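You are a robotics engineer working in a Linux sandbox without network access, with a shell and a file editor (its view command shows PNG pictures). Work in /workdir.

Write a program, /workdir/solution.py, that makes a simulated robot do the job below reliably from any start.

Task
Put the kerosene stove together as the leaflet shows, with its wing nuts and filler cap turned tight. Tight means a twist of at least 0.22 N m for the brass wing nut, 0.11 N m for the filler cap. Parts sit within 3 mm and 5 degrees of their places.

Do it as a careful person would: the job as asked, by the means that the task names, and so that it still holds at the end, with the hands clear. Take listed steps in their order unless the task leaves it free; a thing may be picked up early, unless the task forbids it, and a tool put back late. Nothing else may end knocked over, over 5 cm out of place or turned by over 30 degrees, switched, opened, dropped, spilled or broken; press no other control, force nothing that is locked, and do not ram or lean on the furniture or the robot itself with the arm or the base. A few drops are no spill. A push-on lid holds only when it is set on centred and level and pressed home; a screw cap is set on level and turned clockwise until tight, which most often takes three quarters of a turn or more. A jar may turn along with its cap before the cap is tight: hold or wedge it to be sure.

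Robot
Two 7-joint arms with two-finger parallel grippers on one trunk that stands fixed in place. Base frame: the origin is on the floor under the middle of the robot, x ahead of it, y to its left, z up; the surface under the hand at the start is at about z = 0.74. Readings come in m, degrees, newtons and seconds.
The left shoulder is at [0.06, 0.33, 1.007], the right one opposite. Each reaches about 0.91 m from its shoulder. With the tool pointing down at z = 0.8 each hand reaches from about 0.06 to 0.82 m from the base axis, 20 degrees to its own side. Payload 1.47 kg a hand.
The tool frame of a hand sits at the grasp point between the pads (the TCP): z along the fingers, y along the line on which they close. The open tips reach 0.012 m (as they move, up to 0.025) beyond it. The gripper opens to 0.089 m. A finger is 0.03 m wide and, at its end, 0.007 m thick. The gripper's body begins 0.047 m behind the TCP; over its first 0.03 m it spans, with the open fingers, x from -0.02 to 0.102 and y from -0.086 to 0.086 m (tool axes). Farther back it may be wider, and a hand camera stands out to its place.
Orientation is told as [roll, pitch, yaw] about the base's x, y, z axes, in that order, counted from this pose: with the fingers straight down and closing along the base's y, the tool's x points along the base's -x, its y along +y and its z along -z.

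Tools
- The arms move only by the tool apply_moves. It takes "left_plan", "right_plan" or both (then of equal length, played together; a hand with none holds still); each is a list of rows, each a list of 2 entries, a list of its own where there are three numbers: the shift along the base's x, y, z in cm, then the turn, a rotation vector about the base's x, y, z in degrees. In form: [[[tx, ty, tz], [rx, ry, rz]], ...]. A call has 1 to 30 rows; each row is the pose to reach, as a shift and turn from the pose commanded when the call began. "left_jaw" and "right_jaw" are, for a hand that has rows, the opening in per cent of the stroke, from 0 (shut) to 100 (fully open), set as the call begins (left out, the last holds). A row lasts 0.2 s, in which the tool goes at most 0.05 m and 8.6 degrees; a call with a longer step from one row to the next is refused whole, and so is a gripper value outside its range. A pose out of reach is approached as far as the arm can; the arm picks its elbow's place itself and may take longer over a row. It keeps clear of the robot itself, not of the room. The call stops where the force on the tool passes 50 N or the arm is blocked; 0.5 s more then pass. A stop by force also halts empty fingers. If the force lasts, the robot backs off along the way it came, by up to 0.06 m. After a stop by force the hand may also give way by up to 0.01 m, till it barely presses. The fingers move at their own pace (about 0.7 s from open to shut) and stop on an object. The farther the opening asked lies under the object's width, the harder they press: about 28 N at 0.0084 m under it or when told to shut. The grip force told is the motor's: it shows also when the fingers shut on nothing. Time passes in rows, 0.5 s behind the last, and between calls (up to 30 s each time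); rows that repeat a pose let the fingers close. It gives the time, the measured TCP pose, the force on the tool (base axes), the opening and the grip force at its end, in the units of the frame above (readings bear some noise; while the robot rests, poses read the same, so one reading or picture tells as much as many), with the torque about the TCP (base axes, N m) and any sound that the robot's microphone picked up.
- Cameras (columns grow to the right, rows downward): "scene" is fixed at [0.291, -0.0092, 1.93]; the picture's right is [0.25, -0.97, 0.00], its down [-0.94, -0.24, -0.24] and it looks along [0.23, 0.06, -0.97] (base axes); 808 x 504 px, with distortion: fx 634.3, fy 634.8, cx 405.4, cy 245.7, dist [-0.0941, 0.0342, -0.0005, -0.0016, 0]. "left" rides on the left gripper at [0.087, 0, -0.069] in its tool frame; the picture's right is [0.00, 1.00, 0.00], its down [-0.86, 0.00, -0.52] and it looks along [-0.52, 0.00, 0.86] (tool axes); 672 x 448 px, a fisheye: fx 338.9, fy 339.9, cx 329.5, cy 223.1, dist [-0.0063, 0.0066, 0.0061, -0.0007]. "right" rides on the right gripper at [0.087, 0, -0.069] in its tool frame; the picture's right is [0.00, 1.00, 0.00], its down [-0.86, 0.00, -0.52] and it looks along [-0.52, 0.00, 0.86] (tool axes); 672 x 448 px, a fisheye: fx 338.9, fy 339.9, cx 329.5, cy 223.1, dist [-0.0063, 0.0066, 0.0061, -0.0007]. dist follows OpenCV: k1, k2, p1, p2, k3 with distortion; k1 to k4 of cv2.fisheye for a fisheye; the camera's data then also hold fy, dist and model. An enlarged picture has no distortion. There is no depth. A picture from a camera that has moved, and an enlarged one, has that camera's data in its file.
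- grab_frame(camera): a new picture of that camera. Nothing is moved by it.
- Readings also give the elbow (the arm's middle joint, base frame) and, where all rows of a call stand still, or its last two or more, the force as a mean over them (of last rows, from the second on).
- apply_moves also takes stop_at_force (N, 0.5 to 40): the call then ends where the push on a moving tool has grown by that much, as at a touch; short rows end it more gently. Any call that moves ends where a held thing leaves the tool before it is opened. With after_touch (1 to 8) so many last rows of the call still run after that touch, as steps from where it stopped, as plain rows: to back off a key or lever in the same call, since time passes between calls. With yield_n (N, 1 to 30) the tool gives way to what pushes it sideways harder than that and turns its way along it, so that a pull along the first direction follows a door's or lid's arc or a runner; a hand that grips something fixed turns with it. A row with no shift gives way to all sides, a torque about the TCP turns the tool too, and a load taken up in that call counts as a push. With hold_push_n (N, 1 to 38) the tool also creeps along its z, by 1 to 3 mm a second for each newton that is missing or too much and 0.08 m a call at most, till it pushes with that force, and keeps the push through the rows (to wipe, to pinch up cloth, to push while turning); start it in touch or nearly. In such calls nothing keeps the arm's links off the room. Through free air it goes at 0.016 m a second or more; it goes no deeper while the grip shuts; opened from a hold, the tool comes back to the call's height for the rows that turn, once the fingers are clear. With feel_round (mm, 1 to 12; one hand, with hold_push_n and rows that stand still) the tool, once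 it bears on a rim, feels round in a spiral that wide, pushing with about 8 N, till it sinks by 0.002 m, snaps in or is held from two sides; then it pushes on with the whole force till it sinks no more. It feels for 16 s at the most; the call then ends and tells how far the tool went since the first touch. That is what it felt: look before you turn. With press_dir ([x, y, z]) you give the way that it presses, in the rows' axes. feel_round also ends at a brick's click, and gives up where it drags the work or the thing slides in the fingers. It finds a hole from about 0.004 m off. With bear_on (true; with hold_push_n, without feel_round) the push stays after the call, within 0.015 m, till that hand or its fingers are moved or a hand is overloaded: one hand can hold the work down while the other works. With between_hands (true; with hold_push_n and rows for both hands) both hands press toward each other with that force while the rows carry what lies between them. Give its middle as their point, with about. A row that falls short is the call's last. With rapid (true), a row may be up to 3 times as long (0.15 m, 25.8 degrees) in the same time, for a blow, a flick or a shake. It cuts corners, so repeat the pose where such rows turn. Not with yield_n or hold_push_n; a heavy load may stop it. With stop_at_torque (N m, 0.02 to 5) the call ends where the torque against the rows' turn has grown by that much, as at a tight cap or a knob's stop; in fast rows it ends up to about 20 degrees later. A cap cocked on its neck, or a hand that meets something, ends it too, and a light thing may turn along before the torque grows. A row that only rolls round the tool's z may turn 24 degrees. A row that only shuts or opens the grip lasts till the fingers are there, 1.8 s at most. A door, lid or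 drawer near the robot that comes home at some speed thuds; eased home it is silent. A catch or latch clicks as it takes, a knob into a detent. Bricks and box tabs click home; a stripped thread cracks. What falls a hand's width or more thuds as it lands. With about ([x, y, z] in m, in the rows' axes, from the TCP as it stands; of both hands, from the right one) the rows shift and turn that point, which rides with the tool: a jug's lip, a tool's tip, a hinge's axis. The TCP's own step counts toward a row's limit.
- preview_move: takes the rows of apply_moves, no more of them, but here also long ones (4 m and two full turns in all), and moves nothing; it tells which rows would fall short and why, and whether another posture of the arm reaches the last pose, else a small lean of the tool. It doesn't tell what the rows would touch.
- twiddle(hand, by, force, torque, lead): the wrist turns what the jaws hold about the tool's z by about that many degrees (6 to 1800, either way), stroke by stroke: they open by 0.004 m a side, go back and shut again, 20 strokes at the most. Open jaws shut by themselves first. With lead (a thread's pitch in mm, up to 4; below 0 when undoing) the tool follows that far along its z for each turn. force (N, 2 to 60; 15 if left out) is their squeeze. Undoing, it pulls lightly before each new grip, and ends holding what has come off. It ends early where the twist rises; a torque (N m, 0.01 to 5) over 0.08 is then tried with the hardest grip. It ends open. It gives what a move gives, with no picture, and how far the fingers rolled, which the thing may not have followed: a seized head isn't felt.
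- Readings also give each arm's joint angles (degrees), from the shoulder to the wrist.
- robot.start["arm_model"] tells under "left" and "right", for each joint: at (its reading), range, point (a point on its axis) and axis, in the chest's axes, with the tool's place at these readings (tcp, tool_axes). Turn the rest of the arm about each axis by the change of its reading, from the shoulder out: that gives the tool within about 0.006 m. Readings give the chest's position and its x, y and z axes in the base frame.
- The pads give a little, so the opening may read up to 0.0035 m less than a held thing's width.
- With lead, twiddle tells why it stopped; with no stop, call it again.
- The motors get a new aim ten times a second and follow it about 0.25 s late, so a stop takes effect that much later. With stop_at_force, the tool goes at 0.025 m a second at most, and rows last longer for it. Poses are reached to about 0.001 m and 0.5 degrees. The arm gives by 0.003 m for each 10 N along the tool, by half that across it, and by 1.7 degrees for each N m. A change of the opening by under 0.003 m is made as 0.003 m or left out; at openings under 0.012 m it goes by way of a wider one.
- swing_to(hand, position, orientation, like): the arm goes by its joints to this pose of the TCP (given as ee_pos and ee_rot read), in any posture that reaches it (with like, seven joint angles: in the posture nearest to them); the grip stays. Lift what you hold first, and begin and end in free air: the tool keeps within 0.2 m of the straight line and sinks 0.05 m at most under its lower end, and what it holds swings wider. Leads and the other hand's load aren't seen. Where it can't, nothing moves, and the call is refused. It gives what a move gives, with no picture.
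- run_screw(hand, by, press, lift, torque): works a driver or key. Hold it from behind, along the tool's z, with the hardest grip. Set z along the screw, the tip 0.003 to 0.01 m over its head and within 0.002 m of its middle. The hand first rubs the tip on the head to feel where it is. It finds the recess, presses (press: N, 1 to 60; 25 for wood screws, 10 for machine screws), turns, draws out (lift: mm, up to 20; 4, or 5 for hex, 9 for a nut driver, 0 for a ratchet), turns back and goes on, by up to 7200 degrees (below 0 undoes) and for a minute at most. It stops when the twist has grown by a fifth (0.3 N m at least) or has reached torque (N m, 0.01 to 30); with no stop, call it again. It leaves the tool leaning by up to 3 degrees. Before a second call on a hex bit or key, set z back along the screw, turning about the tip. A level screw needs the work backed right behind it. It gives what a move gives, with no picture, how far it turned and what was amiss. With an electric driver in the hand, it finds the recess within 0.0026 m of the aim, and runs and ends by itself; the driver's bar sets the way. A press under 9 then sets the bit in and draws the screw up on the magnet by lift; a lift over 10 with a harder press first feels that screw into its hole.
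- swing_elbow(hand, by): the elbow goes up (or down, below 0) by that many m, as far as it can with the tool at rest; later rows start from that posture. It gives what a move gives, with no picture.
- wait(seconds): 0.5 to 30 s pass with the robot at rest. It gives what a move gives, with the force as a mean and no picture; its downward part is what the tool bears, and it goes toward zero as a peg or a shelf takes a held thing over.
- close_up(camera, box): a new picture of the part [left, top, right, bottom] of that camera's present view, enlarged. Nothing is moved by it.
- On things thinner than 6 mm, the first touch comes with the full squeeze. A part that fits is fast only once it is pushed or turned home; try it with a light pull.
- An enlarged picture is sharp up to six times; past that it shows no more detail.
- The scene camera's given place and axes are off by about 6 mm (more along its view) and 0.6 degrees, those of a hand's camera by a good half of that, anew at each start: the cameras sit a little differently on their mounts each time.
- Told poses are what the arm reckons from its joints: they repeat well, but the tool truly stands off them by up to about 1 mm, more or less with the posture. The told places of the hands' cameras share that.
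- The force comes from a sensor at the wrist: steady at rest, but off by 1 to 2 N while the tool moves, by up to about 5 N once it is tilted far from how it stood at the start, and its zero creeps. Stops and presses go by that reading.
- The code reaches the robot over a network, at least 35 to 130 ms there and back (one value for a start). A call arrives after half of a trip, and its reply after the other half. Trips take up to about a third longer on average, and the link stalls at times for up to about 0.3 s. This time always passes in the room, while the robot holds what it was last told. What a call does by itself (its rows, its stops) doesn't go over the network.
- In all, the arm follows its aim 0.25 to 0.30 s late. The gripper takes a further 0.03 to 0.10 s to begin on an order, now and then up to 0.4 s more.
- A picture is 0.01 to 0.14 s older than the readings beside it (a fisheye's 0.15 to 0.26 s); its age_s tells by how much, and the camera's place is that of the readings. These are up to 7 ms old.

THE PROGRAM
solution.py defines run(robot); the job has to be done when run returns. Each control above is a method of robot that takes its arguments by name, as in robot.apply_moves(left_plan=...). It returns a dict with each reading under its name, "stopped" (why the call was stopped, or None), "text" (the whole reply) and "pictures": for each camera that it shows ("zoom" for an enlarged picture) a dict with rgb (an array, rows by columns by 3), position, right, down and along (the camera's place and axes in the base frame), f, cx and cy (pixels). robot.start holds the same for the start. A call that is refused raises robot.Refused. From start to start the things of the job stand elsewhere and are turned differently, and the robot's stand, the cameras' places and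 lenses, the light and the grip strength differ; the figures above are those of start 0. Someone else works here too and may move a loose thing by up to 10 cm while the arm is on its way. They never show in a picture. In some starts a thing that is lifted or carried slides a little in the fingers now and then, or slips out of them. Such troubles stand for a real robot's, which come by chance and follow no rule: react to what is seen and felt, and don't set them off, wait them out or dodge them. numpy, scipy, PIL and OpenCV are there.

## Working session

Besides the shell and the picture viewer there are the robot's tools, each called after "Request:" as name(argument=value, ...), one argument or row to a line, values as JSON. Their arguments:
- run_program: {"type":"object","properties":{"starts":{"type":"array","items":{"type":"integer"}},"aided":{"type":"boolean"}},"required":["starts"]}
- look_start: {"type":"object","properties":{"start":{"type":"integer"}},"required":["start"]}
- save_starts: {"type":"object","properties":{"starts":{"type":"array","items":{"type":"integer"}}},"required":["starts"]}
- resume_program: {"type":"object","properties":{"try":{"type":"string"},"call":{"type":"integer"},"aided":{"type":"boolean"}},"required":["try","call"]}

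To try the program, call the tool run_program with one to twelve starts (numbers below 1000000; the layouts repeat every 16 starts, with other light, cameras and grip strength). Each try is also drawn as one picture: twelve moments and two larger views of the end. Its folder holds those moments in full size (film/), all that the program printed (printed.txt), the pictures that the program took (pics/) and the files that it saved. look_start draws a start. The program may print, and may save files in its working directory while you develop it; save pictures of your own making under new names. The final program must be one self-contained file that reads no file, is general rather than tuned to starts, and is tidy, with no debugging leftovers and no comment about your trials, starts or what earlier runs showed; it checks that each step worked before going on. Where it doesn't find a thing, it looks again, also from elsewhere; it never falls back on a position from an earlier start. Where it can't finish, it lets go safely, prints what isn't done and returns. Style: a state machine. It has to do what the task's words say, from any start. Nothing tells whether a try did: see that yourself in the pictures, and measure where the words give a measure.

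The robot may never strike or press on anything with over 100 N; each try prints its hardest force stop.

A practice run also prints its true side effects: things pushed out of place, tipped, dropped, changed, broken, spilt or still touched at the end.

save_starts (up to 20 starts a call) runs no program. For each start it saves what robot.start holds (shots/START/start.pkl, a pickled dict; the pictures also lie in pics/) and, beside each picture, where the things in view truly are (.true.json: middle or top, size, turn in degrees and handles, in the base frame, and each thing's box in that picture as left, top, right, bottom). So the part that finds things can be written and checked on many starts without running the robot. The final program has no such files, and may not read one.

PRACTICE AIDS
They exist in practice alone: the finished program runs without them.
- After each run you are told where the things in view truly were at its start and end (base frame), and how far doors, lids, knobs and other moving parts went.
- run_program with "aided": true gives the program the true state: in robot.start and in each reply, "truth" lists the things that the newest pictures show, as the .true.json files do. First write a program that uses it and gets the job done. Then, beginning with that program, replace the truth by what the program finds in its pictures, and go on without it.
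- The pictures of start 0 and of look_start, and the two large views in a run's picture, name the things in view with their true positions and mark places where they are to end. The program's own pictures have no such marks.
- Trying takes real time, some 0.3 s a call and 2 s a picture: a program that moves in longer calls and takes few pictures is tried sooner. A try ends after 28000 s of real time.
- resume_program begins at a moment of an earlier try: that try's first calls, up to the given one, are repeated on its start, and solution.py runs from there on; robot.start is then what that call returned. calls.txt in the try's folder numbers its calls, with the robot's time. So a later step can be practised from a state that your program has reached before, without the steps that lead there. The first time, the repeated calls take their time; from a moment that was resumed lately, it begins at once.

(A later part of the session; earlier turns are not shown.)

```bash
cd /workdir; sed -n 330,620p src/g_task.py
```

```text
            pose = self.locate(thing, next(self.outlooks(thing.top, (0.32, 0.4)), arm).look())
        else:
            view, others = arm.look(), self.bench.others(thing, *self.bench.contents(thing))
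            pose, match = find_near(best_place(thing, [view], others, span(-45, 45, 0.5), about=pads), [view], others)
            pose = pose if match.share >= SEEN else self.locate(thing, view)
        if pose is not None:
            self.bench.put(thing, pose)
        if stopped:
            raise Trouble(f"the {thing.kind} wouldn't slide ({stopped})")
        return State.PLAN

    def aim(self):
        """Carries the part over its place, and looks how it sits in the fingers and where the tank stands."""
        thing, arm, seat = self.errand.thing, self.errand.arm, self.errand.seat
        clear = max(seat.hover, 236 - seat.level) if seat is not ON_THE_TABLE else seat.hover
        heights = np.linspace(clear, seat.hover, 8) * MM
        above = [shifted(self.target @ inverse(arm.load.pose), z=height) for height in heights]
        self.bench.travel(arm, next((pose for pose in above if arm.room(pose) > 2), above[-1]))
        thing.pose = arm.pose @ arm.load.pose
        if seat is not ON_THE_TABLE:
            if not self.look_at_stove(arm.look()):
                raise Trouble("the tank isn't where it was")
            self.bench.move(arm, shifted(self.target @ inverse(arm.load.pose), z=seat.hover * MM))
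        elif self.review(arm.look(), self.target[:3, 3]):
            self.misses += 1
            raise Trouble(f"things have moved where the {thing.kind} was to be put down")
        thing.pose = arm.pose @ arm.load.pose
        mouth = thing.at(shifted(self.target, z=seat.entry * MM))
        view = arm.look(np.vstack([thing.skin, mouth.skin]))
        if not (self.look_at_load(arm, view) or seat is ON_THE_TABLE) or not arm.holding:
            raise Trouble(f"the {thing.kind} isn't to be seen in the fingers")
        if seat is not ON_THE_TABLE:
            self.look_at_guide(seat, view)
        return State.INSERT

    def look_at_load(self, arm, view):
        """Notes how the part sits in the fingers; tells whether the view shows it there."""
        thing = arm.load.thing
        pads = arm.pose @ frame((0, 0, fingertip(arm.opening) - 6 * MM))
        pose, match = find_held(thing.at(arm.pose @ arm.load.taken), view, self.bench.others(thing), pads)
        if match.share >= SEEN:
            thing.pose, arm.load.pose = pose, inverse(arm.pose) @ pose
        return match.share >= SEEN

    def look_at_stove(self, view):
        """Notes where the tank stands; tells whether that is about where it stood. Small changes count only in part."""
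        tank = self.bench.tank
        pose = self.locate(tank, view)
        if pose is None:
            return False
        shift, turn = step_between(tank.pose, pose)
        weight = 0.35 if length(shift) < 4 * MM and length(turn) < 1.5 else 1
        self.bench.put(tank, shifted(tank.pose, *weight * shift) @ frame(yaw=weight * turn[2]))
        return length(shift) < 15 * MM and length(turn) < 8

    def look_at_guide(self, seat, view):
        """Notes more exactly where the stove stands, by that part of it which guides the next one."""
        tank, guide = self.bench.tank, self.bench.all(seat.guide)[0]
        pose, match = find_exactly(guide, view, self.bench.others(guide))
        if match.share >= PLAIN + 0.05:
            self.bench.put(tank, shifted(tank.pose, *pose[:2, 3] - guide.position[:2]))

    def insert(self):
        """Lowers the part by feel; where it lands on a rim, tries again a little to the side."""
        thing, arm, seat = self.errand.thing, self.errand.arm, self.errand.seat
        home, opening = self.target @ inverse(arm.load.pose), arm.opening
        if self.planner.effort(arm, shifted(home, z=seat.rest + 5 * MM)[None], opening, 0, [], 75)[0] == np.inf:
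            raise Trouble(f"the {thing.kind} sits so askew that the hand can't set it right")
        for peck in PECKS @ frame(yaw=-arm.yaw)[:2, :2]:
            if self.lower(arm, shifted(home, *peck), seat) or not arm.holding:
                return State.RELEASE
            arm.go(shifted(arm.aim, z=home[2, 3] + (seat.entry + 6) * MM - arm.aim[2, 3]))
            if abs(arm.opening - opening) > 1.5 * MM:
                raise Trouble(f"the {thing.kind} has shifted in the fingers")
        raise Trouble(f"the {thing.kind} doesn't go into its place")

    @staticmethod
    def lower(arm, home, seat):
        """Takes the hand straight down toward its pose at the seat; tells whether the part went into its guide.

        A nut that stops on the point of its post gets a second push. A wide part that catches with its far side
        only twists the wrist.
        """
        def height():
            return (arm.pose[2, 3] - home[2, 3]) / MM

        end = -3 if seat.drop is None else seat.drop
        arm.line_up(shifted(home, z=(seat.entry + 6) * MM))
        torque = arm.reading("wrist_torque")
        touched = (arm.touch(shifted(home, z=max(end + 1, seat.entry - 6) * MM), step=2 * MM)
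                   or arm.touch(shifted(home, z=end * MM)))
        if touched and seat.thread and seat.inside < height() < seat.entry - 1:
            arm.touch(shifted(home, z=end * MM), step=2 * MM)
        caught = seat.drop is not None and length(arm.reading("wrist_torque") - torque) > 0.28
        return not caught and (not touched or height() < seat.inside)

    def release(self):
        thing, arm, seat = self.errand.thing, self.errand.arm, self.errand.seat
        load, arm.load, thing.pose = arm.load, None, self.target
        arm.set_jaws(load.grip.release)
        arm.rise(min(0.06, seat.hover * MM - seat.rest))
        if seat is not ON_THE_TABLE:
            return State.CHECK
        if abs(lean(thing.pose) - lie_of(thing).slant) < 3:
            return State.PLAN
        self.lose(thing)
        return State.SEEK

    def check(self):
        """Looks whether the part sits in its place, from other sides too if the first view leaves a doubt."""
        thing, seat = self.errand.thing, self.errand.seat
        seated = self.looks_seated(self.errand.arm)
        for arm in [] if seated else self.outlooks(thing.top, (0.22, 0.28, 0.34)):
            self.look_at_stove(arm.look())
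            seated = self.looks_seated(arm)
            if seated:
                break
        if not seated:
            self.lose(thing)
            raise Trouble(f"the {thing.kind} doesn't sit in its place")
        self.bench.holders[thing] = self.bench.tank
        if seat.thread:
            self.placed = thing
        else:
            self.tick_off()
        return State.PLAN

    def looks_seated(self, arm):
        thing, seat = self.errand.thing, self.errand.seat
        slack = seat.thread.slack * MM if seat.thread else 0
        view = arm.look(thing.at(shifted(self.target, z=slack)).skin)
        self.look_at_guide(seat, view)
        thing.pose = shifted(self.target, z=slack)
        spread = (0.7 * MM, 0.7 * MM, 3 * MM, 1.5, 1.5, 5)
        pose, match = fit(thing, [view], self.bench.others(thing), spread, reaches=COARSE)
        shift = thing.at(pose).middle - thing.middle
        return (match.share >= PLAIN and match.count >= 12 and length(shift[:2]) < 3 * MM and lean(pose) < 5
                and abs(shift[2]) < (8 if seat.thread else 3) * MM)

    def tick_off(self):
        print(f"Done: {self.seats.pop(0).kind}.")
        self.placed, self.setbacks, self.rounds = None, 0, 0

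    # Screwing

    def tighten(self):
        """Screws the cap or a nut down stroke by stroke until the wrist feels that it is tight."""
        thing, seat = self.placed, self.seats[0]
        thread, home = seat.thread, TABLE + seat.level * MM
        tips = thread.tips * MM + fingertip(8 * MM if thread.winged else 2 * thing.shape.radius)

        def tool(yaw, rise=0.0):
            return tool_pose(thing.position + (0, 0, tips + rise), yaw=yaw)

        def first_yaw():
            return high - (high - bearing(thing.pose[:3, 0])) % 180 if thread.winged else high

        arm, high, low = self.planner.turning_room(thing, tool(0, 2 * MM)[:3, 3], thread)
        sightings = []
        for yaw in (max(low, high - 180), high):
            self.bench.travel(arm, tool(yaw, 0.025), thread.wide * MM)
            sightings.append(self.look_at_screw(arm, thing, seat))
        thing.pose = frame((*np.mean(sightings, 0)[:2, 3], thing.position[2]), yaw=bearing(sightings[-1][:3, 0]))
        clearing = 2.5 * MM if thread.winged else 0
        self.bench.move(arm, tool(first_yaw(), 0.025))
        if arm.touch(tool(first_yaw(), clearing)):
            raise Trouble(f"the hand met something on its way down to the {thing.kind}")
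        left, highest = 360 * (thing.position[2] - home) / (thread.pitch * MM), home + (thread.slack + 2) * MM
        zero = arm.reading("wrist_torque")[2]
        for stroke in itertools.count():
            start = first_yaw()
            arm.set_jaws(thread.shut * MM)
            if thread.winged and (stroke % 4 == 0 or left < 360):
                arm.touch(tool(start, -6 * MM))
                highest = np.clip(arm.pose[2, 3] - tips + 0.7 * MM, home - MM, highest)
                thing.pose = shifted(thing.pose, z=highest - thing.position[2])
            tight, angle = self.screw_in(arm, tool(start, 0 if thread.winged else -0.5 * MM), min(start - low, 190),
                                         left - 360, zero, thread.torque)
            arm.set_jaws(thread.wide * MM)
            sunk = min(thread.pitch * MM * angle / 360, max(0.0, thing.position[2] - home))
            thing.pose = frame(thing.position - (0, 0, sunk), yaw=start - angle + 9)
            left -= max(angle, 30)
            if tight or left < -1080:
                break
            if arm.roll(tool(start - angle, clearing), start - angle - first_yaw(), 22):
                raise Trouble(f"the hand was stopped while turning back over the {thing.kind}")
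        arm.rise(0.04)
        if not tight:
            raise Trouble(f"the {thing.kind} turns without getting tight")
        if thing.position[2] > home + 3 * MM:
            raise Trouble(f"the {thing.kind} jams before it is down")
        self.tick_off()
        return State.PLAN

    def look_at_screw(self, arm, thing, seat):
        """Where one view shows the cap or nut; the camera's errors cancel in two views from opposite sides."""
        if self.setbacks:
            self.look_at_stove(arm.look())
        view = arm.look(thing.skin, 0.02)
        self.look_at_guide(seat, view)
        poses = thing.pose @ frame(yaw=np.arange(0, thing.shape.period or 1, 15))
        spread = (1.5 * MM, 1.5 * MM, (0.5 + 2 * bool(self.setbacks)) * MM, 0.5, 0.5, 10)
        pose, match = best_fit(thing, poses, [view], self.bench.others(thing), spread)
        return pose if match.share >= SEEN else thing.pose

    @staticmethod
    def screw_in(arm, start, limit, free, zero, torque):
        """Turns clockwise up to the limit: fast through the free angle, then slowly, and in steps once the twist grows.

        Gives whether the twist got to the torque or stayed near it for long, and the angle turned.
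        """
        angle, wary, firm = 0.0, 0, 0
        while angle < limit - 1:
            if wary:
                step, pace, options = 1.6, 2, {}
            elif angle < free - 10:
                step, pace, options = min(limit, free) - angle, 22, {"stop_at_torque": 0.15}
            else:
                step, pace, options = min(limit - angle, 26), 2, {"stop_at_torque": 0.12}
            stopped = arm.roll(start @ frame(yaw=angle), step, pace, **options)
            if length(arm.reading("ft_force")) > 25:
                raise Trouble("the hand is blocked while turning")
            angle += max(1, wrap(tool_angles(start)[2] - angle - step / 2 - arm.yaw) + step / 2) if stopped else step
            felt = arm.reading("wrist_torque")[2] - zero
            firm += felt > 0.7 * torque
            if felt >= torque or firm > 16:
                return True, angle
            wary = 6 if felt > 0.08 or (stopped and options) else max(0, wary - 1)
        return False, angle

    # Getting out of trouble

    def recover(self):
        """Takes the hands away from the work, and tries the errand again or puts the part down."""
        for arm in self.arms:
            if arm.load and not arm.holding:
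                thing = arm.load.thing
                thing.pose = arm.pose @ arm.load.pose
                if self.errand.seat is not ON_THE_TABLE and length(thing.position[:2] - self.target[:2, 3]) < 5 * MM:
                    return State.RELEASE
                thing.pose, arm.load = thing.spot @ laid_down(thing), None
                self.lose(thing)
            if not arm.load and not arm.is_at(arm.rest_pose):
                arm.set_jaws(min(STROKE, arm.opening + 10 * MM))
            if arm.aim[2, 3] < HEADROOM + 0.1:
                arm.rise(0.06)
        if not self.surveyed:
            return State.SURVEY
        arm = next((arm for arm in self.arms if arm.load), None)
        if not arm:
            return State.SEEK if self.lost else State.PLAN
        self.misses += 1
        if self.setbacks >= PATIENCE or self.misses >= 2:
            self.errand = self.planner.set_down(arm) or self.errand
        return State.AIM

    def finish(self):
        """Puts down whatever is still held, takes the hands clear and tells what isn't done."""
        for step in (self.take_aside, self.let_go, self.bench.park):
            for arm in self.arms:
                try:
                    step(arm)
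                except Trouble as trouble:
                    print(f"Setback: {trouble}.")
        left = ", ".join(seat.kind for seat in self.seats)
        print(f"Not done: {left}." if left else "The stove is put together.")
        return State.END

    def take_aside(self, arm):
        errand = arm.load and self.planner.set_down(arm)
        if errand:
            self.bench.travel(arm, shifted(errand.goal @ inverse(arm.load.pose), z=errand.grip.lift))

    @staticmethod
    def let_go(arm):
        load, arm.load = arm.load, None
        if load:
            arm.touch(shifted(arm.aim, z=TABLE - arm.aim[2, 3]))
            arm.set_jaws(load.grip.release)
            arm.rise(load.grip.lift)


def run(robot):
    Builder(robot).run()
```

```bash
cd /workdir; cat src/c_vision.py
```

```text
# ------------------------------------------------------------------------------------------------ vision

class View:
    """A picture, with the pose of its camera and of the hand that carries it."""

    def __init__(self, picture, hand, mount, white):
        axes = np.array([picture["right"], picture["down"], picture["along"]]).T
        self.told = frame(picture["position"])
        self.told[:3, :3] = Rotation.from_matrix(axes).as_matrix()
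        self.pose = self.told @ mount
        self.hand, self.white = hand, white
        self.focal = np.array([picture["f"], picture.get("fy", picture["f"])])
        self.centre = np.array([picture["cx"], picture["cy"]])
        self.fisheye = np.array(picture["dist"]) if picture.get("model") == "fisheye" else None
        self.rgb = picture["rgb"]
        self.size = np.array(self.rgb.shape[1::-1])
        self.tones = cv2.GaussianBlur(np.sqrt(self.rgb.astype(np.float32) / 255), (0, 0), 0.8)

    @property
    def eye(self):
        return self.pose[:3, 3]

    def open_field(self):
        """1 where the picture shows the room, 0 where the hand or the lens's rim is in the way."""
        field = (cv2.blur(self.rgb.max(2), (5, 5)) > 3) * self.beside([self.hand])
        return cv2.erode(field, np.ones((9, 9), np.uint8), borderValue=0)

    def beside(self, things):
        """0 where the picture shows one of the things, 1 elsewhere."""
        field = np.ones(self.rgb.shape[:2], np.float32)
        for thing in things:
            for solid in thing.shape.solids:
                pixels = self.project(carry(thing.pose, solid.skin(0.02)))
                cv2.fillConvexPoly(field, cv2.convexHull(np.clip(pixels, -3000, 3000).astype(np.int32)), 0)
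        return field

    def pixels(self, seen):
        """Where points given in the camera's frame lie in the picture."""
        if self.fisheye is None:
            return seen[..., :2] / np.maximum(seen[..., 2:], 1e-6) * self.focal + self.centre
        aside = np.maximum(length(seen[..., :2]), 1e-12)
        angle = np.arctan2(aside, seen[..., 2])
        angle = angle * np.polyval([*self.fisheye[::-1], 1], np.minimum(angle, 1.3) ** 2)
        return seen[..., :2] * (angle / aside)[..., None] * self.focal + self.centre

    def project(self, points):
        return self.pixels((points - self.eye) @ self.pose[:3, :3])

    def apart(self, one, other):
        """How far a thing in one pose lies from itself in another, across the line of sight."""
        return length(np.cross(unit(one.skin - self.eye), other.skin - one.skin)).max()

    def inside(self, pixels, border=2):
        return ((pixels > border) & (pixels < self.size - 1 - border)).all(-1)

    @staticmethod
    def sample(image, pixels):
        return cv2.remap(image, pixels.astype(np.float32), None, cv2.INTER_LINEAR)

    def visible_edges(self, thing, others):
        """The thing's edge points and tangents, in its own frame, that nothing hides from this camera."""
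        eye = carry(inverse(thing.pose), self.eye[None])[0]
        edges = np.vstack([thing.shape.edges] + [flank.outline(eye) for flank in thing.shape.flanks])
        points = carry(thing.pose, edges[:, :3])
        return edges[self.inside(self.project(points)) & ~hidden(points, self.eye, (thing, self.hand, *others))]

    def contrast(self, poses, edges, grain):
        """For each of the poses, how much more the picture changes across the edges than along them."""
        pixels = self.project(carry(poses, edges[:, :3]))
        along = unit(self.project(carry(poses, edges[:, :3] + 0.1 * MM * edges[:, 3:])) - pixels)
        reach = max(1.2, 0.6 * grain * self.focal[0] / length(poses[0, :3, 3] - self.eye))
        across, lengthwise = (length(self.sample(self.tones, pixels + way) - self.sample(self.tones, pixels - way))
                              for way in (reach * along[..., ::-1] * (1, -1), reach * along))
        excess = np.minimum(across, 0.25) - np.minimum(lengthwise, 0.25)
        return (self.sample(self.open_field, pixels) * excess).mean(1)

    def trace(self, placed, edges, reach):
        """Looks across each edge point, up to reach to either side, for the picture's own edge."""
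        seen = carry(placed, edges[:, :3])
        pixels = self.pixels(seen)
        along = unit(self.pixels(carry(placed, edges[:, :3] + 0.1 * MM * edges[:, 3:])) - pixels)
        normals = along[:, ::-1] * (1, -1)
        scale = self.focal[0] / np.median(length(seen))
        wide = max(2.0, reach * scale)
        steps = np.arange(-math.ceil(wide) - 1.5, math.ceil(wide) + 1.6, 0.5)
        lines = pixels[:, None] + steps[:, None] * normals[:, None]
        profile = sum(self.sample(self.tones, lines + aside * along[:, None]) for aside in (-1.5, 0, 1.5)) / 3
        contrast, steps = length(profile[:, 4:] - profile[:, :-4]), steps[2:-2]
        before, here, after = contrast[:, :-2], contrast[:, 1:-1], contrast[:, 2:]
        peaks = np.where((here > before) & (here >= after), np.sqrt(here), 0)
        best = np.arange(len(edges)), np.argmax(peaks * np.exp(-(steps[1:-1] / wide) ** 2), 1)
        bend = np.minimum(before[best] - 2 * here[best] + after[best], -1e-6)
        offsets = steps[1:-1][best[1]] + 0.25 * (before[best] - after[best]) / bend
        found = (peaks[best] ** 2 > 0.025) & self.inside(pixels, wide + 3)
        return pixels + offsets[:, None] * normals, normals, found, scale


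@dataclass
class Match:
    """How well a fitted model lies on the picture: the share and number of its edge points that do, of those shown."""
    share: float
    count: int
    shown: int


def solve(thing, views, others, place, spread, reaches, guides=None):
    """Fits parameters so that the thing's edges fall on those of the views.

    place(x) gives the thing's pose in each camera's frame, spread how far each parameter may be from zero,
    reaches how far from the model an edge is looked for in each round. The first round looks at the guides, if given.
    """
    spread = np.array(spread, float)
    x = np.zeros(len(spread))
    match = Match(0.0, 0, 0)
    for reach in reaches:
        traced, total = [], 0
        for index, (view, placed) in enumerate(zip(views, guides or place(x * spread))):
            edges = view.visible_edges(thing.at(view.pose @ placed), others)
            if len(edges):
                pixels, normals, found, scale = view.trace(placed, edges, reach)
                noise = max(0.5, 0.15 * MM * scale)
                traced.append((index, edges[found, :3], pixels[found], normals[found] / noise))
                total += len(edges)

        def misfit(trial):
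            poses = place(trial * spread)
            return np.concatenate([[]] + [dot(views[index].pixels(carry(poses[index], points)) - pixels, normals)
                                          for index, points, pixels, normals in traced])

        errors, guides = misfit(x), None
        slopes = np.stack([(misfit(x + 0.01 * axis) - errors) / 0.01 for axis in np.eye(len(x))], 1)
        change = np.zeros(len(x))
        for tolerance in np.geomspace(np.percentile(np.r_[np.abs(errors), 0], 75) + 4 * reach / MM, 1.0, 7):
            weights = 0.25 / (1 + ((errors + slopes @ change) / tolerance) ** 2) ** 1.5
            change = -np.linalg.solve(slopes.T * weights @ slopes + np.eye(len(x)), slopes.T * weights @ errors + x)
        x += change
        count = int((np.abs(misfit(x)) < 2).sum())
        match = Match(count / max(total, 1), count, total)
    return x * spread, match


SEEN, PLAIN, CLEAR = 0.4, 0.55, 0.7
ON_TABLE = (10 * MM, 10 * MM, 0.1 * MM, 0.05, 0.05, 10)
FINE = np.array([2, 1.2, 0.7, 0.5]) * MM
COARSE = np.r_[4 * MM, 3 * MM, FINE]


def fit(thing, views, others=(), spread=ON_TABLE, about=None, reaches=FINE):
    """The thing's pose as the views show it, free by spread along and about the axes of the frame about.

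    The model's size is a little free too, so that a small error in it isn't taken for a change of distance.
    """
    about = frame(thing.position) if about is None else about
    rest = inverse(about) @ thing.pose
    cameras = [inverse(view.pose) @ about for view in views]
    middle = frame(thing.shape.middle)

    def place(x):
        pose = twist(x[:6]) @ rest @ middle @ np.diag([1 + x[6]] * 3 + [1]) @ inverse(middle)
        return [camera @ pose for camera in cameras]

    x, match = solve(thing, views, others, place, [*spread, 0.3 * MM / thing.shape.reach], reaches)
    pose = about @ twist(x[:6]) @ rest
    if not thing.shape.period and abs(pose[2, 2]) > 0.9:
        pose = pose @ frame(yaw=-bearing((inverse(thing.pose) @ pose)[:3, 0]))
    return pose, match


def best_fit(thing, poses, *arguments):
    """The best of the fits that begin at each of the poses."""
    fits = [fit(thing.at(pose), *arguments) for pose in poses]
    return max(fits, key=lambda fitted: fitted[1].share * fitted[1].count)


def best_place(thing, views, others, yaws=(0,), steps=0, grain=1.3 * MM, about=None):
    """The thing, turned about its spot and shifted by up to steps grains, where its edges lie on the most contrast."""
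    about = thing.spot if about is None else about
    shifts = frame(grain * np.array(list(itertools.product(*[range(-steps, steps + 1)] * 2, [0]))))
    best = -np.inf, thing
    for pose in about @ frame(yaw=np.array(yaws)) @ inverse(about) @ thing.pose:
        poses, scores = shifts @ pose, np.zeros(len(shifts))
        for view in views:
            edges = view.visible_edges(thing.at(pose), others)
            if len(edges):
                scores += view.contrast(poses, edges[::1 + len(edges) * len(poses) * len(yaws) // 500000], grain)
        if scores.max() > max(best[0], 0):
            best = scores.max(), thing.at(poses[np.argmax(scores)])
    return best[1]


def fit_mount(thing, views, mount):
    """The way a hand's camera sits on its mount, from views of one thing from several sides."""
    about = frame(thing.position)
    rest = inverse(about) @ thing.pose

    def place(x):
        pose, seat = about @ twist(x[:6]) @ rest, mount @ twist(x[6:12])
        return [inverse(view.told @ seat @ twist(play)) @ pose for view, play in zip(views, x[12:].reshape(-1, 6))]

    spread = [10 * MM, 10 * MM, 0.3 * MM, 0.03, 0.03, 5] + [3 * MM, 3 * MM, 6 * MM] + [0.5] * 3
    spread += ([0.2 * MM] * 3 + [0.03] * 3) * len(views)
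    guides = [inverse(view.pose) @ fit(best_place(thing, [view], [], steps=15), [view], [],
                                       (5 * MM, 5 * MM, 8 * MM, 1, 1, 1.5), reaches=COARSE)[0] for view in views]
    x, match = solve(thing, views, [], place, spread, np.r_[MM, FINE], guides)
    return about @ twist(x[:6]) @ rest, mount @ twist(x[6:12]), match


def ramp(values, low, high):
    return np.clip((values - low) / (high - low), 0, 1)


def dark_specks(light):
    return cv2.blur(cv2.morphologyEx(light, cv2.MORPH_BLACKHAT, np.ones((3, 3), np.uint8)), (5, 5))


COLOURS = {
    "green": lambda red, blue, light: ramp(-red, 0.1, 0.3),
    "red": lambda red, blue, light: ramp(red, 0.4, 0.65),
    "brass": lambda red, blue, light: ramp(-blue, 0.12, 0.45) * ramp(-red, -0.5, -0.35),
    "wood": lambda red, blue, light: ramp(red, 0.04, 0.11) * ramp(-blue, 0.0, 0.08) * ramp(-red, -0.45, -0.35),
    "black": lambda red, blue, light: ramp(-light, 0.4, 0.9) * ramp(-np.abs(red), -0.3, -0.15),
    "pierced": lambda red, blue, light: ramp(dark_specks(light), 0.02, 0.08) * ramp(-np.abs(red), -0.15, -0.08),
}


@dataclass
class Looks:
    """How a part shows from above at a slant: edges and a coloured band round its heart, at one level (all in mm).

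    They are round, or oblong if longer tells by how much each end lies farther out than the sides. The same colour
    just beyond the band counts against the part, by the factor apart.
    """
    level: float
    edges: tuple = ()
    colour: str = None
    band: tuple = (0, 0)
    longer: float = 0
    apart: float = 1
    slant: float = 0


LOOKS = {
    "tank": [Looks(98, (27, 41, 64))],
    "plate": [Looks(7, (62, 120), "green", (66, 116))],
    "pan ring": [Looks(10, (54, 72), "black", (56, 70))],
    "chimney": [Looks(84, (57, 60)), Looks(75, (60,), "black", (0, 54), longer=-18, slant=90)],
    "wide sleeve": [Looks(78, (43, 46)), Looks(60, (46,), "pierced", (0, 38), longer=-7, slant=90)],
    "narrow sleeve": [Looks(68, (23, 26)), Looks(33, (26,), "pierced", (0, 20), longer=8, slant=90)],
    "spreader": [Looks(9, (28,), "brass", (0, 26)), Looks(18, (), "brass", (0, 22), slant=137)],
    "rack": [Looks(28, (), "wood", (0, 23), longer=95)],
    "cap": [Looks(17, (15,), "red", (0, 14)), Looks(20, (), "red", (0, 11), slant=90)],
    "dipstick": [Looks(8, (), "red", (0, 7), apart=2.5, slant=83.5)],
    "nut": [Looks(9, (), "brass", (0, 8))],
    "wick": [Looks(26, (), "brass", (0, 4)), Looks(4, (4,), "brass", (0, 3), longer=23, slant=90)],
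}
LEDGES = {"tank": 60, "rack": 32, "plate": 2.5, "pan ring": 0, "chimney": 0, "wide sleeve": 0}
CELL = 2 * MM
FAINT, SURE = 0.1, 0.28


def table_colour(views):
    """The colour that one camera gives to the bare table."""
    points = np.array(list(itertools.product(span(0.3, 0.8, 0.01), span(-0.45, 0.45, 0.01), [TABLE])))
    colours = np.vstack([view.sample(view.rgb, pixels[view.inside(pixels)][None])[0]
                         for view in views for pixels in [view.project(points)]]) + 4.0
    ratio = colours[:, 1] / colours[:, 0]
    plain = colours[(ratio > 0.72) & (ratio < 1.15)]
    return np.median(plain[plain[:, 1] > np.percentile(plain[:, 1], 35)], 0)


def coloured(rgb, white, colour):
    """How much each pixel has the colour, from 0 to 1, judged against the table's."""
    red, green, blue = np.moveaxis(np.log((rgb + np.float32(4)) / white.astype(np.float32)), -1, 0)
    return COLOURS[colour](red - green, blue - green, green)


def from_above(views, others, window, level):
    """For each view, the window of a level plane as it shows from straight above, and the weight of each cell."""
    cells = np.stack(np.meshgrid(*(np.arange(low, high, CELL) for low, high in zip(*window)), [TABLE + level],
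                                 indexing="ij"), -1)[:, :, 0].astype(np.float32)
    for view in views:
        pixels = view.project(cells)
        sharpness = view.focal[0] / length(cells - view.eye) ** 2
        weight = view.sample(view.open_field * view.beside(others), pixels) * sharpness ** 2
        if weight.any():
            shrink = max(0.3, 0.4 * CELL * view.focal[0] / (view.eye[2] - TABLE - level))
            yield view, view.sample(cv2.GaussianBlur(view.rgb, (0, 0), shrink), pixels), weight.astype(np.float32)


def votes(looks, views, others, window):
    """How much each cell of the window looks like the part's middle, and the best turn of a long part there."""
    sums, total = 0, 1e-3
    for view, rgb, weight in from_above(views, others, window, looks.level * MM):
        tones = np.sqrt(rgb / np.float32(255))
        down, right = (cv2.Sobel(tones, -1, dx, 1 - dx) / 8 for dx in (0, 1))
        strength = dot(down, down) + dot(right, right) + 0.02 ** 2
        layers = [(dot(down, down) - dot(right, right)) / strength, 2 * dot(down, right) / strength,
                  coloured(rgb, view.white, looks.colour) if looks.colour else 0 * weight]
        sums, total = sums + np.array(layers) * weight, total + weight
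    if np.isscalar(sums):
        return np.zeros((1, 1)), np.zeros((1, 1))
    layers = (sums / total).astype(np.float32)
    widest = max([*looks.edges, looks.band[1]]) * (1.3 if looks.longer else 1) + max(0, looks.longer)
    extent = int((widest + 16) * MM / CELL)
    x, y = np.mgrid[-extent:extent + 1, -extent:extent + 1] * CELL / MM

    def spread(layer, kernel):
        return cv2.filter2D(layer, -1, kernel.astype(np.float32), borderType=cv2.BORDER_CONSTANT)

    def score(yaw):
        (cos, sin), parts = polar(1, yaw), []
        radius = (np.maximum(np.abs(x * cos + y * sin) - looks.longer, np.abs(y * cos - x * sin)) if looks.longer
                  else np.hypot(x, y))
        if looks.edges:
            rings = sum(np.exp(-((radius - edge) / 1.5) ** 2) for edge in looks.edges)
            angle = 2 * np.arctan2(*np.gradient(radius)[::-1])
            aligned = spread(layers[0], rings * np.cos(angle)) + spread(layers[1], rings * np.sin(angle))
            parts.append(aligned / rings.sum())
        if looks.colour:
            band = (radius >= looks.band[0]) & (radius <= looks.band[1])
            rim = (radius > looks.band[1] + 5) & (radius < looks.band[1] + 14)
            parts.append(spread(layers[2], band / band.sum() - looks.apart * rim / rim.sum()))
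        return np.prod(np.maximum(parts, 0), 0) ** (1 / len(parts))

    yaws = np.arange(0, 180 if looks.longer else 1, 4)
    scores = np.array([score(yaw) for yaw in yaws], np.float32)
    return scores.max(0), yaws[scores.argmax(0)]


def clearest(views, point, others):
    """The three views that show the point best."""
    def sharpness(view):
        pixel = view.project(point[None])
        shown = (view.inside(pixel, 15)[0] and view.sample(view.open_field, pixel[None])[0, 0] > 0.5
                 and not hidden(point[None], view.eye, others)[0])
        return shown * view.focal[0] * (view.eye[2] - point[2]) / length(view.eye - point) ** 2
    return sorted((view for view in views if sharpness(view) > 0), key=sharpness, reverse=True)[:3]


def search(kind, looks, views, others, window, count=1, ledge=None):
    """The things of a kind and with these looks that seem to rest within the window, best first, each with its score.

    They rest in the open on the table, or at the height of a ledge. The search ends once it is sure of count things.
    """
    shape, floor = SHAPES[kind], ledge or TABLE
    looks = replace(looks, level=looks.level + (floor - TABLE) / MM)
    border = int((shape.reach + 0.015) / CELL)
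    window = np.array(window) + np.array([[-1], [1]]) * border * CELL
    higher = [other for other in others if other.top[2] > TABLE + looks.level * MM and not ledge]
    scores, turns = votes(looks, views, higher, window)
    scores[:border] = scores[-border:] = scores[:, :border] = scores[:, -border:] = 0
    found = []
    for _ in range(count + (3 if ledge else 6)):
        cell = np.unravel_index(np.argmax(scores), scores.shape)
        vote, place = float(scores[cell]), window[0] + CELL * np.array(cell)
        if vote < FAINT or sum(score >= max(vote, SURE) for score, _ in found) >= count:
            break
        cv2.circle(scores, (int(cell[1]), int(cell[0])), int(max(0.022, 0.6 * shape.radius) / CELL), 0, -1)
        outward = bearing(place - window.mean(0)) * bool(looks.slant)
        spot = frame((*place, floor), yaw=outward + wrap(turns[cell] - outward, 180))
        near = [other for other in others if length(other.position - spot[:3, 3]) < 0.45]
        chosen = clearest(views, np.r_[place, TABLE + looks.level * MM], near)
        if chosen and all(other.distance(spot[None, :3, 3] + (0, 0, 3 * MM))[0] > 2 * MM for other in near):
            pose, match = settle(Thing(kind, shape, spot @ resting(kind, looks.slant)), chosen, near)
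            if not overlaps(Thing(kind, shape, pose), near):
                found.append((vote * math.sqrt(match.share), Thing(kind, shape, pose)))
    return sorted((entry for entry in found if entry[0] >= FAINT), key=lambda entry: -entry[0])


def settle(thing, views, others):
    """The pose of a thing at rest whose place is roughly known, and whose turn is not unless it is the rack."""
    shape = thing.shape
    if thing.standing:
        half = 5 if thing.kind == "rack" else (shape.period or 0) / 2
    else:
        half = 90 if shape.reach > 0.04 else 180
    if thing.standing and LOOKS[thing.kind][0].edges:
        thing = best_place(thing, views, others, steps=4)
        thing = best_place(thing, views, others, span(-half, half, 1.5), about=thing.pose)
    else:
        grain = np.clip(shape.reach / 15, 1.3 * MM, 3.5 * MM)
        thing = best_place(thing, views, others, span(-half, half, math.degrees(grain / shape.reach)), 4, grain)
    return fit_at_rest(thing, views, others)


def fit_at_rest(thing, views, others):
    """The pose of a thing at rest, whose height is known; how a lying one is rolled about its axis isn't kept."""
    if thing.standing or perched(thing):
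        return fit(thing, views, others, reaches=COARSE)
    spread = (5 * MM, 5 * MM, 0.2 * MM, 8 if thing.shape.period else 0.01, 1.5, 10)
    pose, match = fit(thing, views, others, spread, thing.spot, COARSE)
    return thing.at(pose).spot @ resting(thing.kind, lie_of(thing).slant), match


def find_near(thing, views, others):
    """The pose of a thing that rests within some millimetres of where it is thought to be."""
    pose, match = fit_at_rest(thing, views, others)
    settled, better = settle(thing.at(pose), views, others)
    spun = thing.kind == "tank" and length(step_between(pose, settled)[1]) > 45
    return (settled, better) if better.share > match.share + 0.03 and not spun else (pose, match)


def find_exactly(thing, view, others):
    """The pose of an upright thing whose place is known within a few millimetres, and whose turn is known well."""
    spread = (2 * MM, 2 * MM, 0.1 * MM, 0.03, 0.03, 0.1)
    pose, match = fit(thing, [view], others, spread)
    if match.share < CLEAR + 0.1:
        starts = [shifted(thing.pose, *polar(2.2 * MM, heading)) for heading in range(0, 360, 60)]
        other, better = best_fit(thing, starts, [view], others, spread)
        if better.share > match.share + 0.1:
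            return other, better
    return pose, match


def find_lie(thing, views, others):
    """The pose of a thing that rests about where it is thought to be, on whichever of its sides, or askew."""
    spot = shifted(thing.spot, z=thing.skin[:, 2].min() - TABLE)
    poses = [thing.pose] + [spot @ resting(thing.kind, lie.slant)
                            for lie in LIES[thing.kind] if lie.on_table and lie is not lie_of(thing)]
    pose, match = max((find_near(thing.at(pose), views, others) for pose in poses),
                      key=lambda fitted: fitted[1].share ** 2 * fitted[1].count)
    if match.share < CLEAR and any(other.distance(thing.skin).min() < 0.01 for other in others):
        askew, better = find_askew(thing.at(pose), views, others)
        if better.share > match.share + 0.15:
            return askew, better
    return pose, match


def likeliest(thing, poses, views, others, grain):
    """Those ten of the poses in which the thing's edges lie on the most contrast."""
    scores = np.zeros(len(poses))
    for view in views:
        edges = view.visible_edges(thing, others)
        if len(edges):
            scores += view.contrast(poses, edges[::1 + len(edges) // 200], grain)
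    return poses[np.argsort(-scores)[:10]]


def find_askew(thing, views, others):
    """The pose of a thing that leans on another or is caught on it, a little over where it is thought to be."""
    most, aside = math.degrees(min(0.5, 0.016 / thing.shape.reach)), span(-9, 9, 3)
    x, y, z, roll, pitch = np.array(list(itertools.product(aside, aside, span(0, 21, 3), *[span(-1, 1, 0.34)] * 2))).T
    middle = frame(thing.middle)
    poses = middle @ frame(np.c_[x, y, z] * MM, most * roll, most * pitch) @ inverse(middle) @ thing.pose
    spread = (4 * MM, 4 * MM, 4 * MM, most / 2, most / 2, 5)
    return best_fit(thing, likeliest(thing, poses, views, others, 3 * MM), views, others, spread, middle, COARSE)


def find_held(thing, view, others, pads):
    """The pose of a thing between the pads: as it was taken, unless the view shows that it has slid or drooped."""
    def slid(xs, zs, rolls, pitches):
        x, z, roll, pitch = np.array(list(itertools.product(xs, zs, rolls, pitches))).T
        return pads @ frame(np.c_[x, 0 * x, z] * MM, roll, pitch) @ inverse(pads) @ thing.pose

    def best_of(starts):
        other, better = best_fit(thing, starts, [view], others, (2 * MM, 0.5 * MM, 3 * MM, 2, 8, 2), pads, COARSE)
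        differs = better.share > match.share + 0.15 and view.apart(thing, thing.at(other)) > MM
        return (other, better) if differs else (pose, match)

    pose, match = fit(thing, [view], others, (0.7 * MM, 0.5 * MM, 0.5 * MM, 1.5, 1.5, 1), pads)
    shift, turn = step_between(thing.pose, pose)
    if match.share < CLEAR + 0.1 or length(shift) > 1.5 * MM:
        sunk, better = best_fit(thing, slid([0], (2, 5, 8), [0], [0]), [view], others,
                                (0.3 * MM, 0.5 * MM, 3 * MM, 1.5, 1.5, 1), pads)
        margin = -0.03 if length(shift) > 1.5 * MM else 0.1
        if better.share > match.share + margin and dot(sunk[:3, 3] - thing.position, pads[:3, 2]) > 1.5 * MM:
            pose, match = sunk, better
    if match.share < CLEAR + 0.1 or length(shift) > 2.5 * MM or length(turn) > 3:
        pitches = span(-16, 16, 8)
        pose, match = best_of([*slid((0, -4, 4), [0], [0], pitches), *slid([0], [5], [0], pitches)])
    if match.share < PLAIN + 0.05 and match.shown:
        poses = slid(span(-14, 14, 2), span(-2, 10, 2), span(-12, 12, 2), span(-27, 27, 2.5))
        pose, match = best_of(likeliest(thing, poses, [view], others, 2 * MM))
    return pose, match


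def search_stove(stove, parts, view, others):
    """The pose of a stove that was moved, found by the highest of its parts that are round about its middle."""
    landmark = max((part for part in parts if part.shape.radius > 0.04), key=lambda part: part.top[2])
    looks = LOOKS[landmark.kind][0]
    looks = replace(looks, level=looks.level + (landmark.position[2] - TABLE) / MM)
    window = np.array(around(stove.position, 0.27))
    scores = votes(looks, [view], [], window)[0]
    spot = window[0] + CELL * np.array(np.unravel_index(np.argmax(scores), scores.shape))
    poses = frame((*spot, TABLE), yaw=bearing(stove.pose[:3, 0]) + np.arange(-55, 56, 5))
    return best_fit(stove, poses, [view], others, ON_TABLE, frame((*spot, TABLE)), COARSE)


def wicks_in(rack, views, others):
    """The wicks that stand in the rack, whose holes lie toward one of its ends."""
    def stocked(yaw):
        wicks = [Thing("wick", SHAPES["wick"], rack.pose @ frame(yaw=yaw) @ frame(np.array(hole) * MM))
                 for hole in RACK_HOLES]
        spread = (MM, MM, 0.1 * MM, 0.1, 0.1, 0.1)
        fits = [fit(wick, clearest(views, wick.middle + (0, 0, 0.02), others), others, spread) for wick in wicks]
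        return [(wick, match.share) for wick, (_, match) in zip(wicks, fits) if match.share >= SEEN]
    return [wick for wick, _ in max(stocked(0), stocked(180), key=lambda stock: sum(share for _, share in stock))]
```

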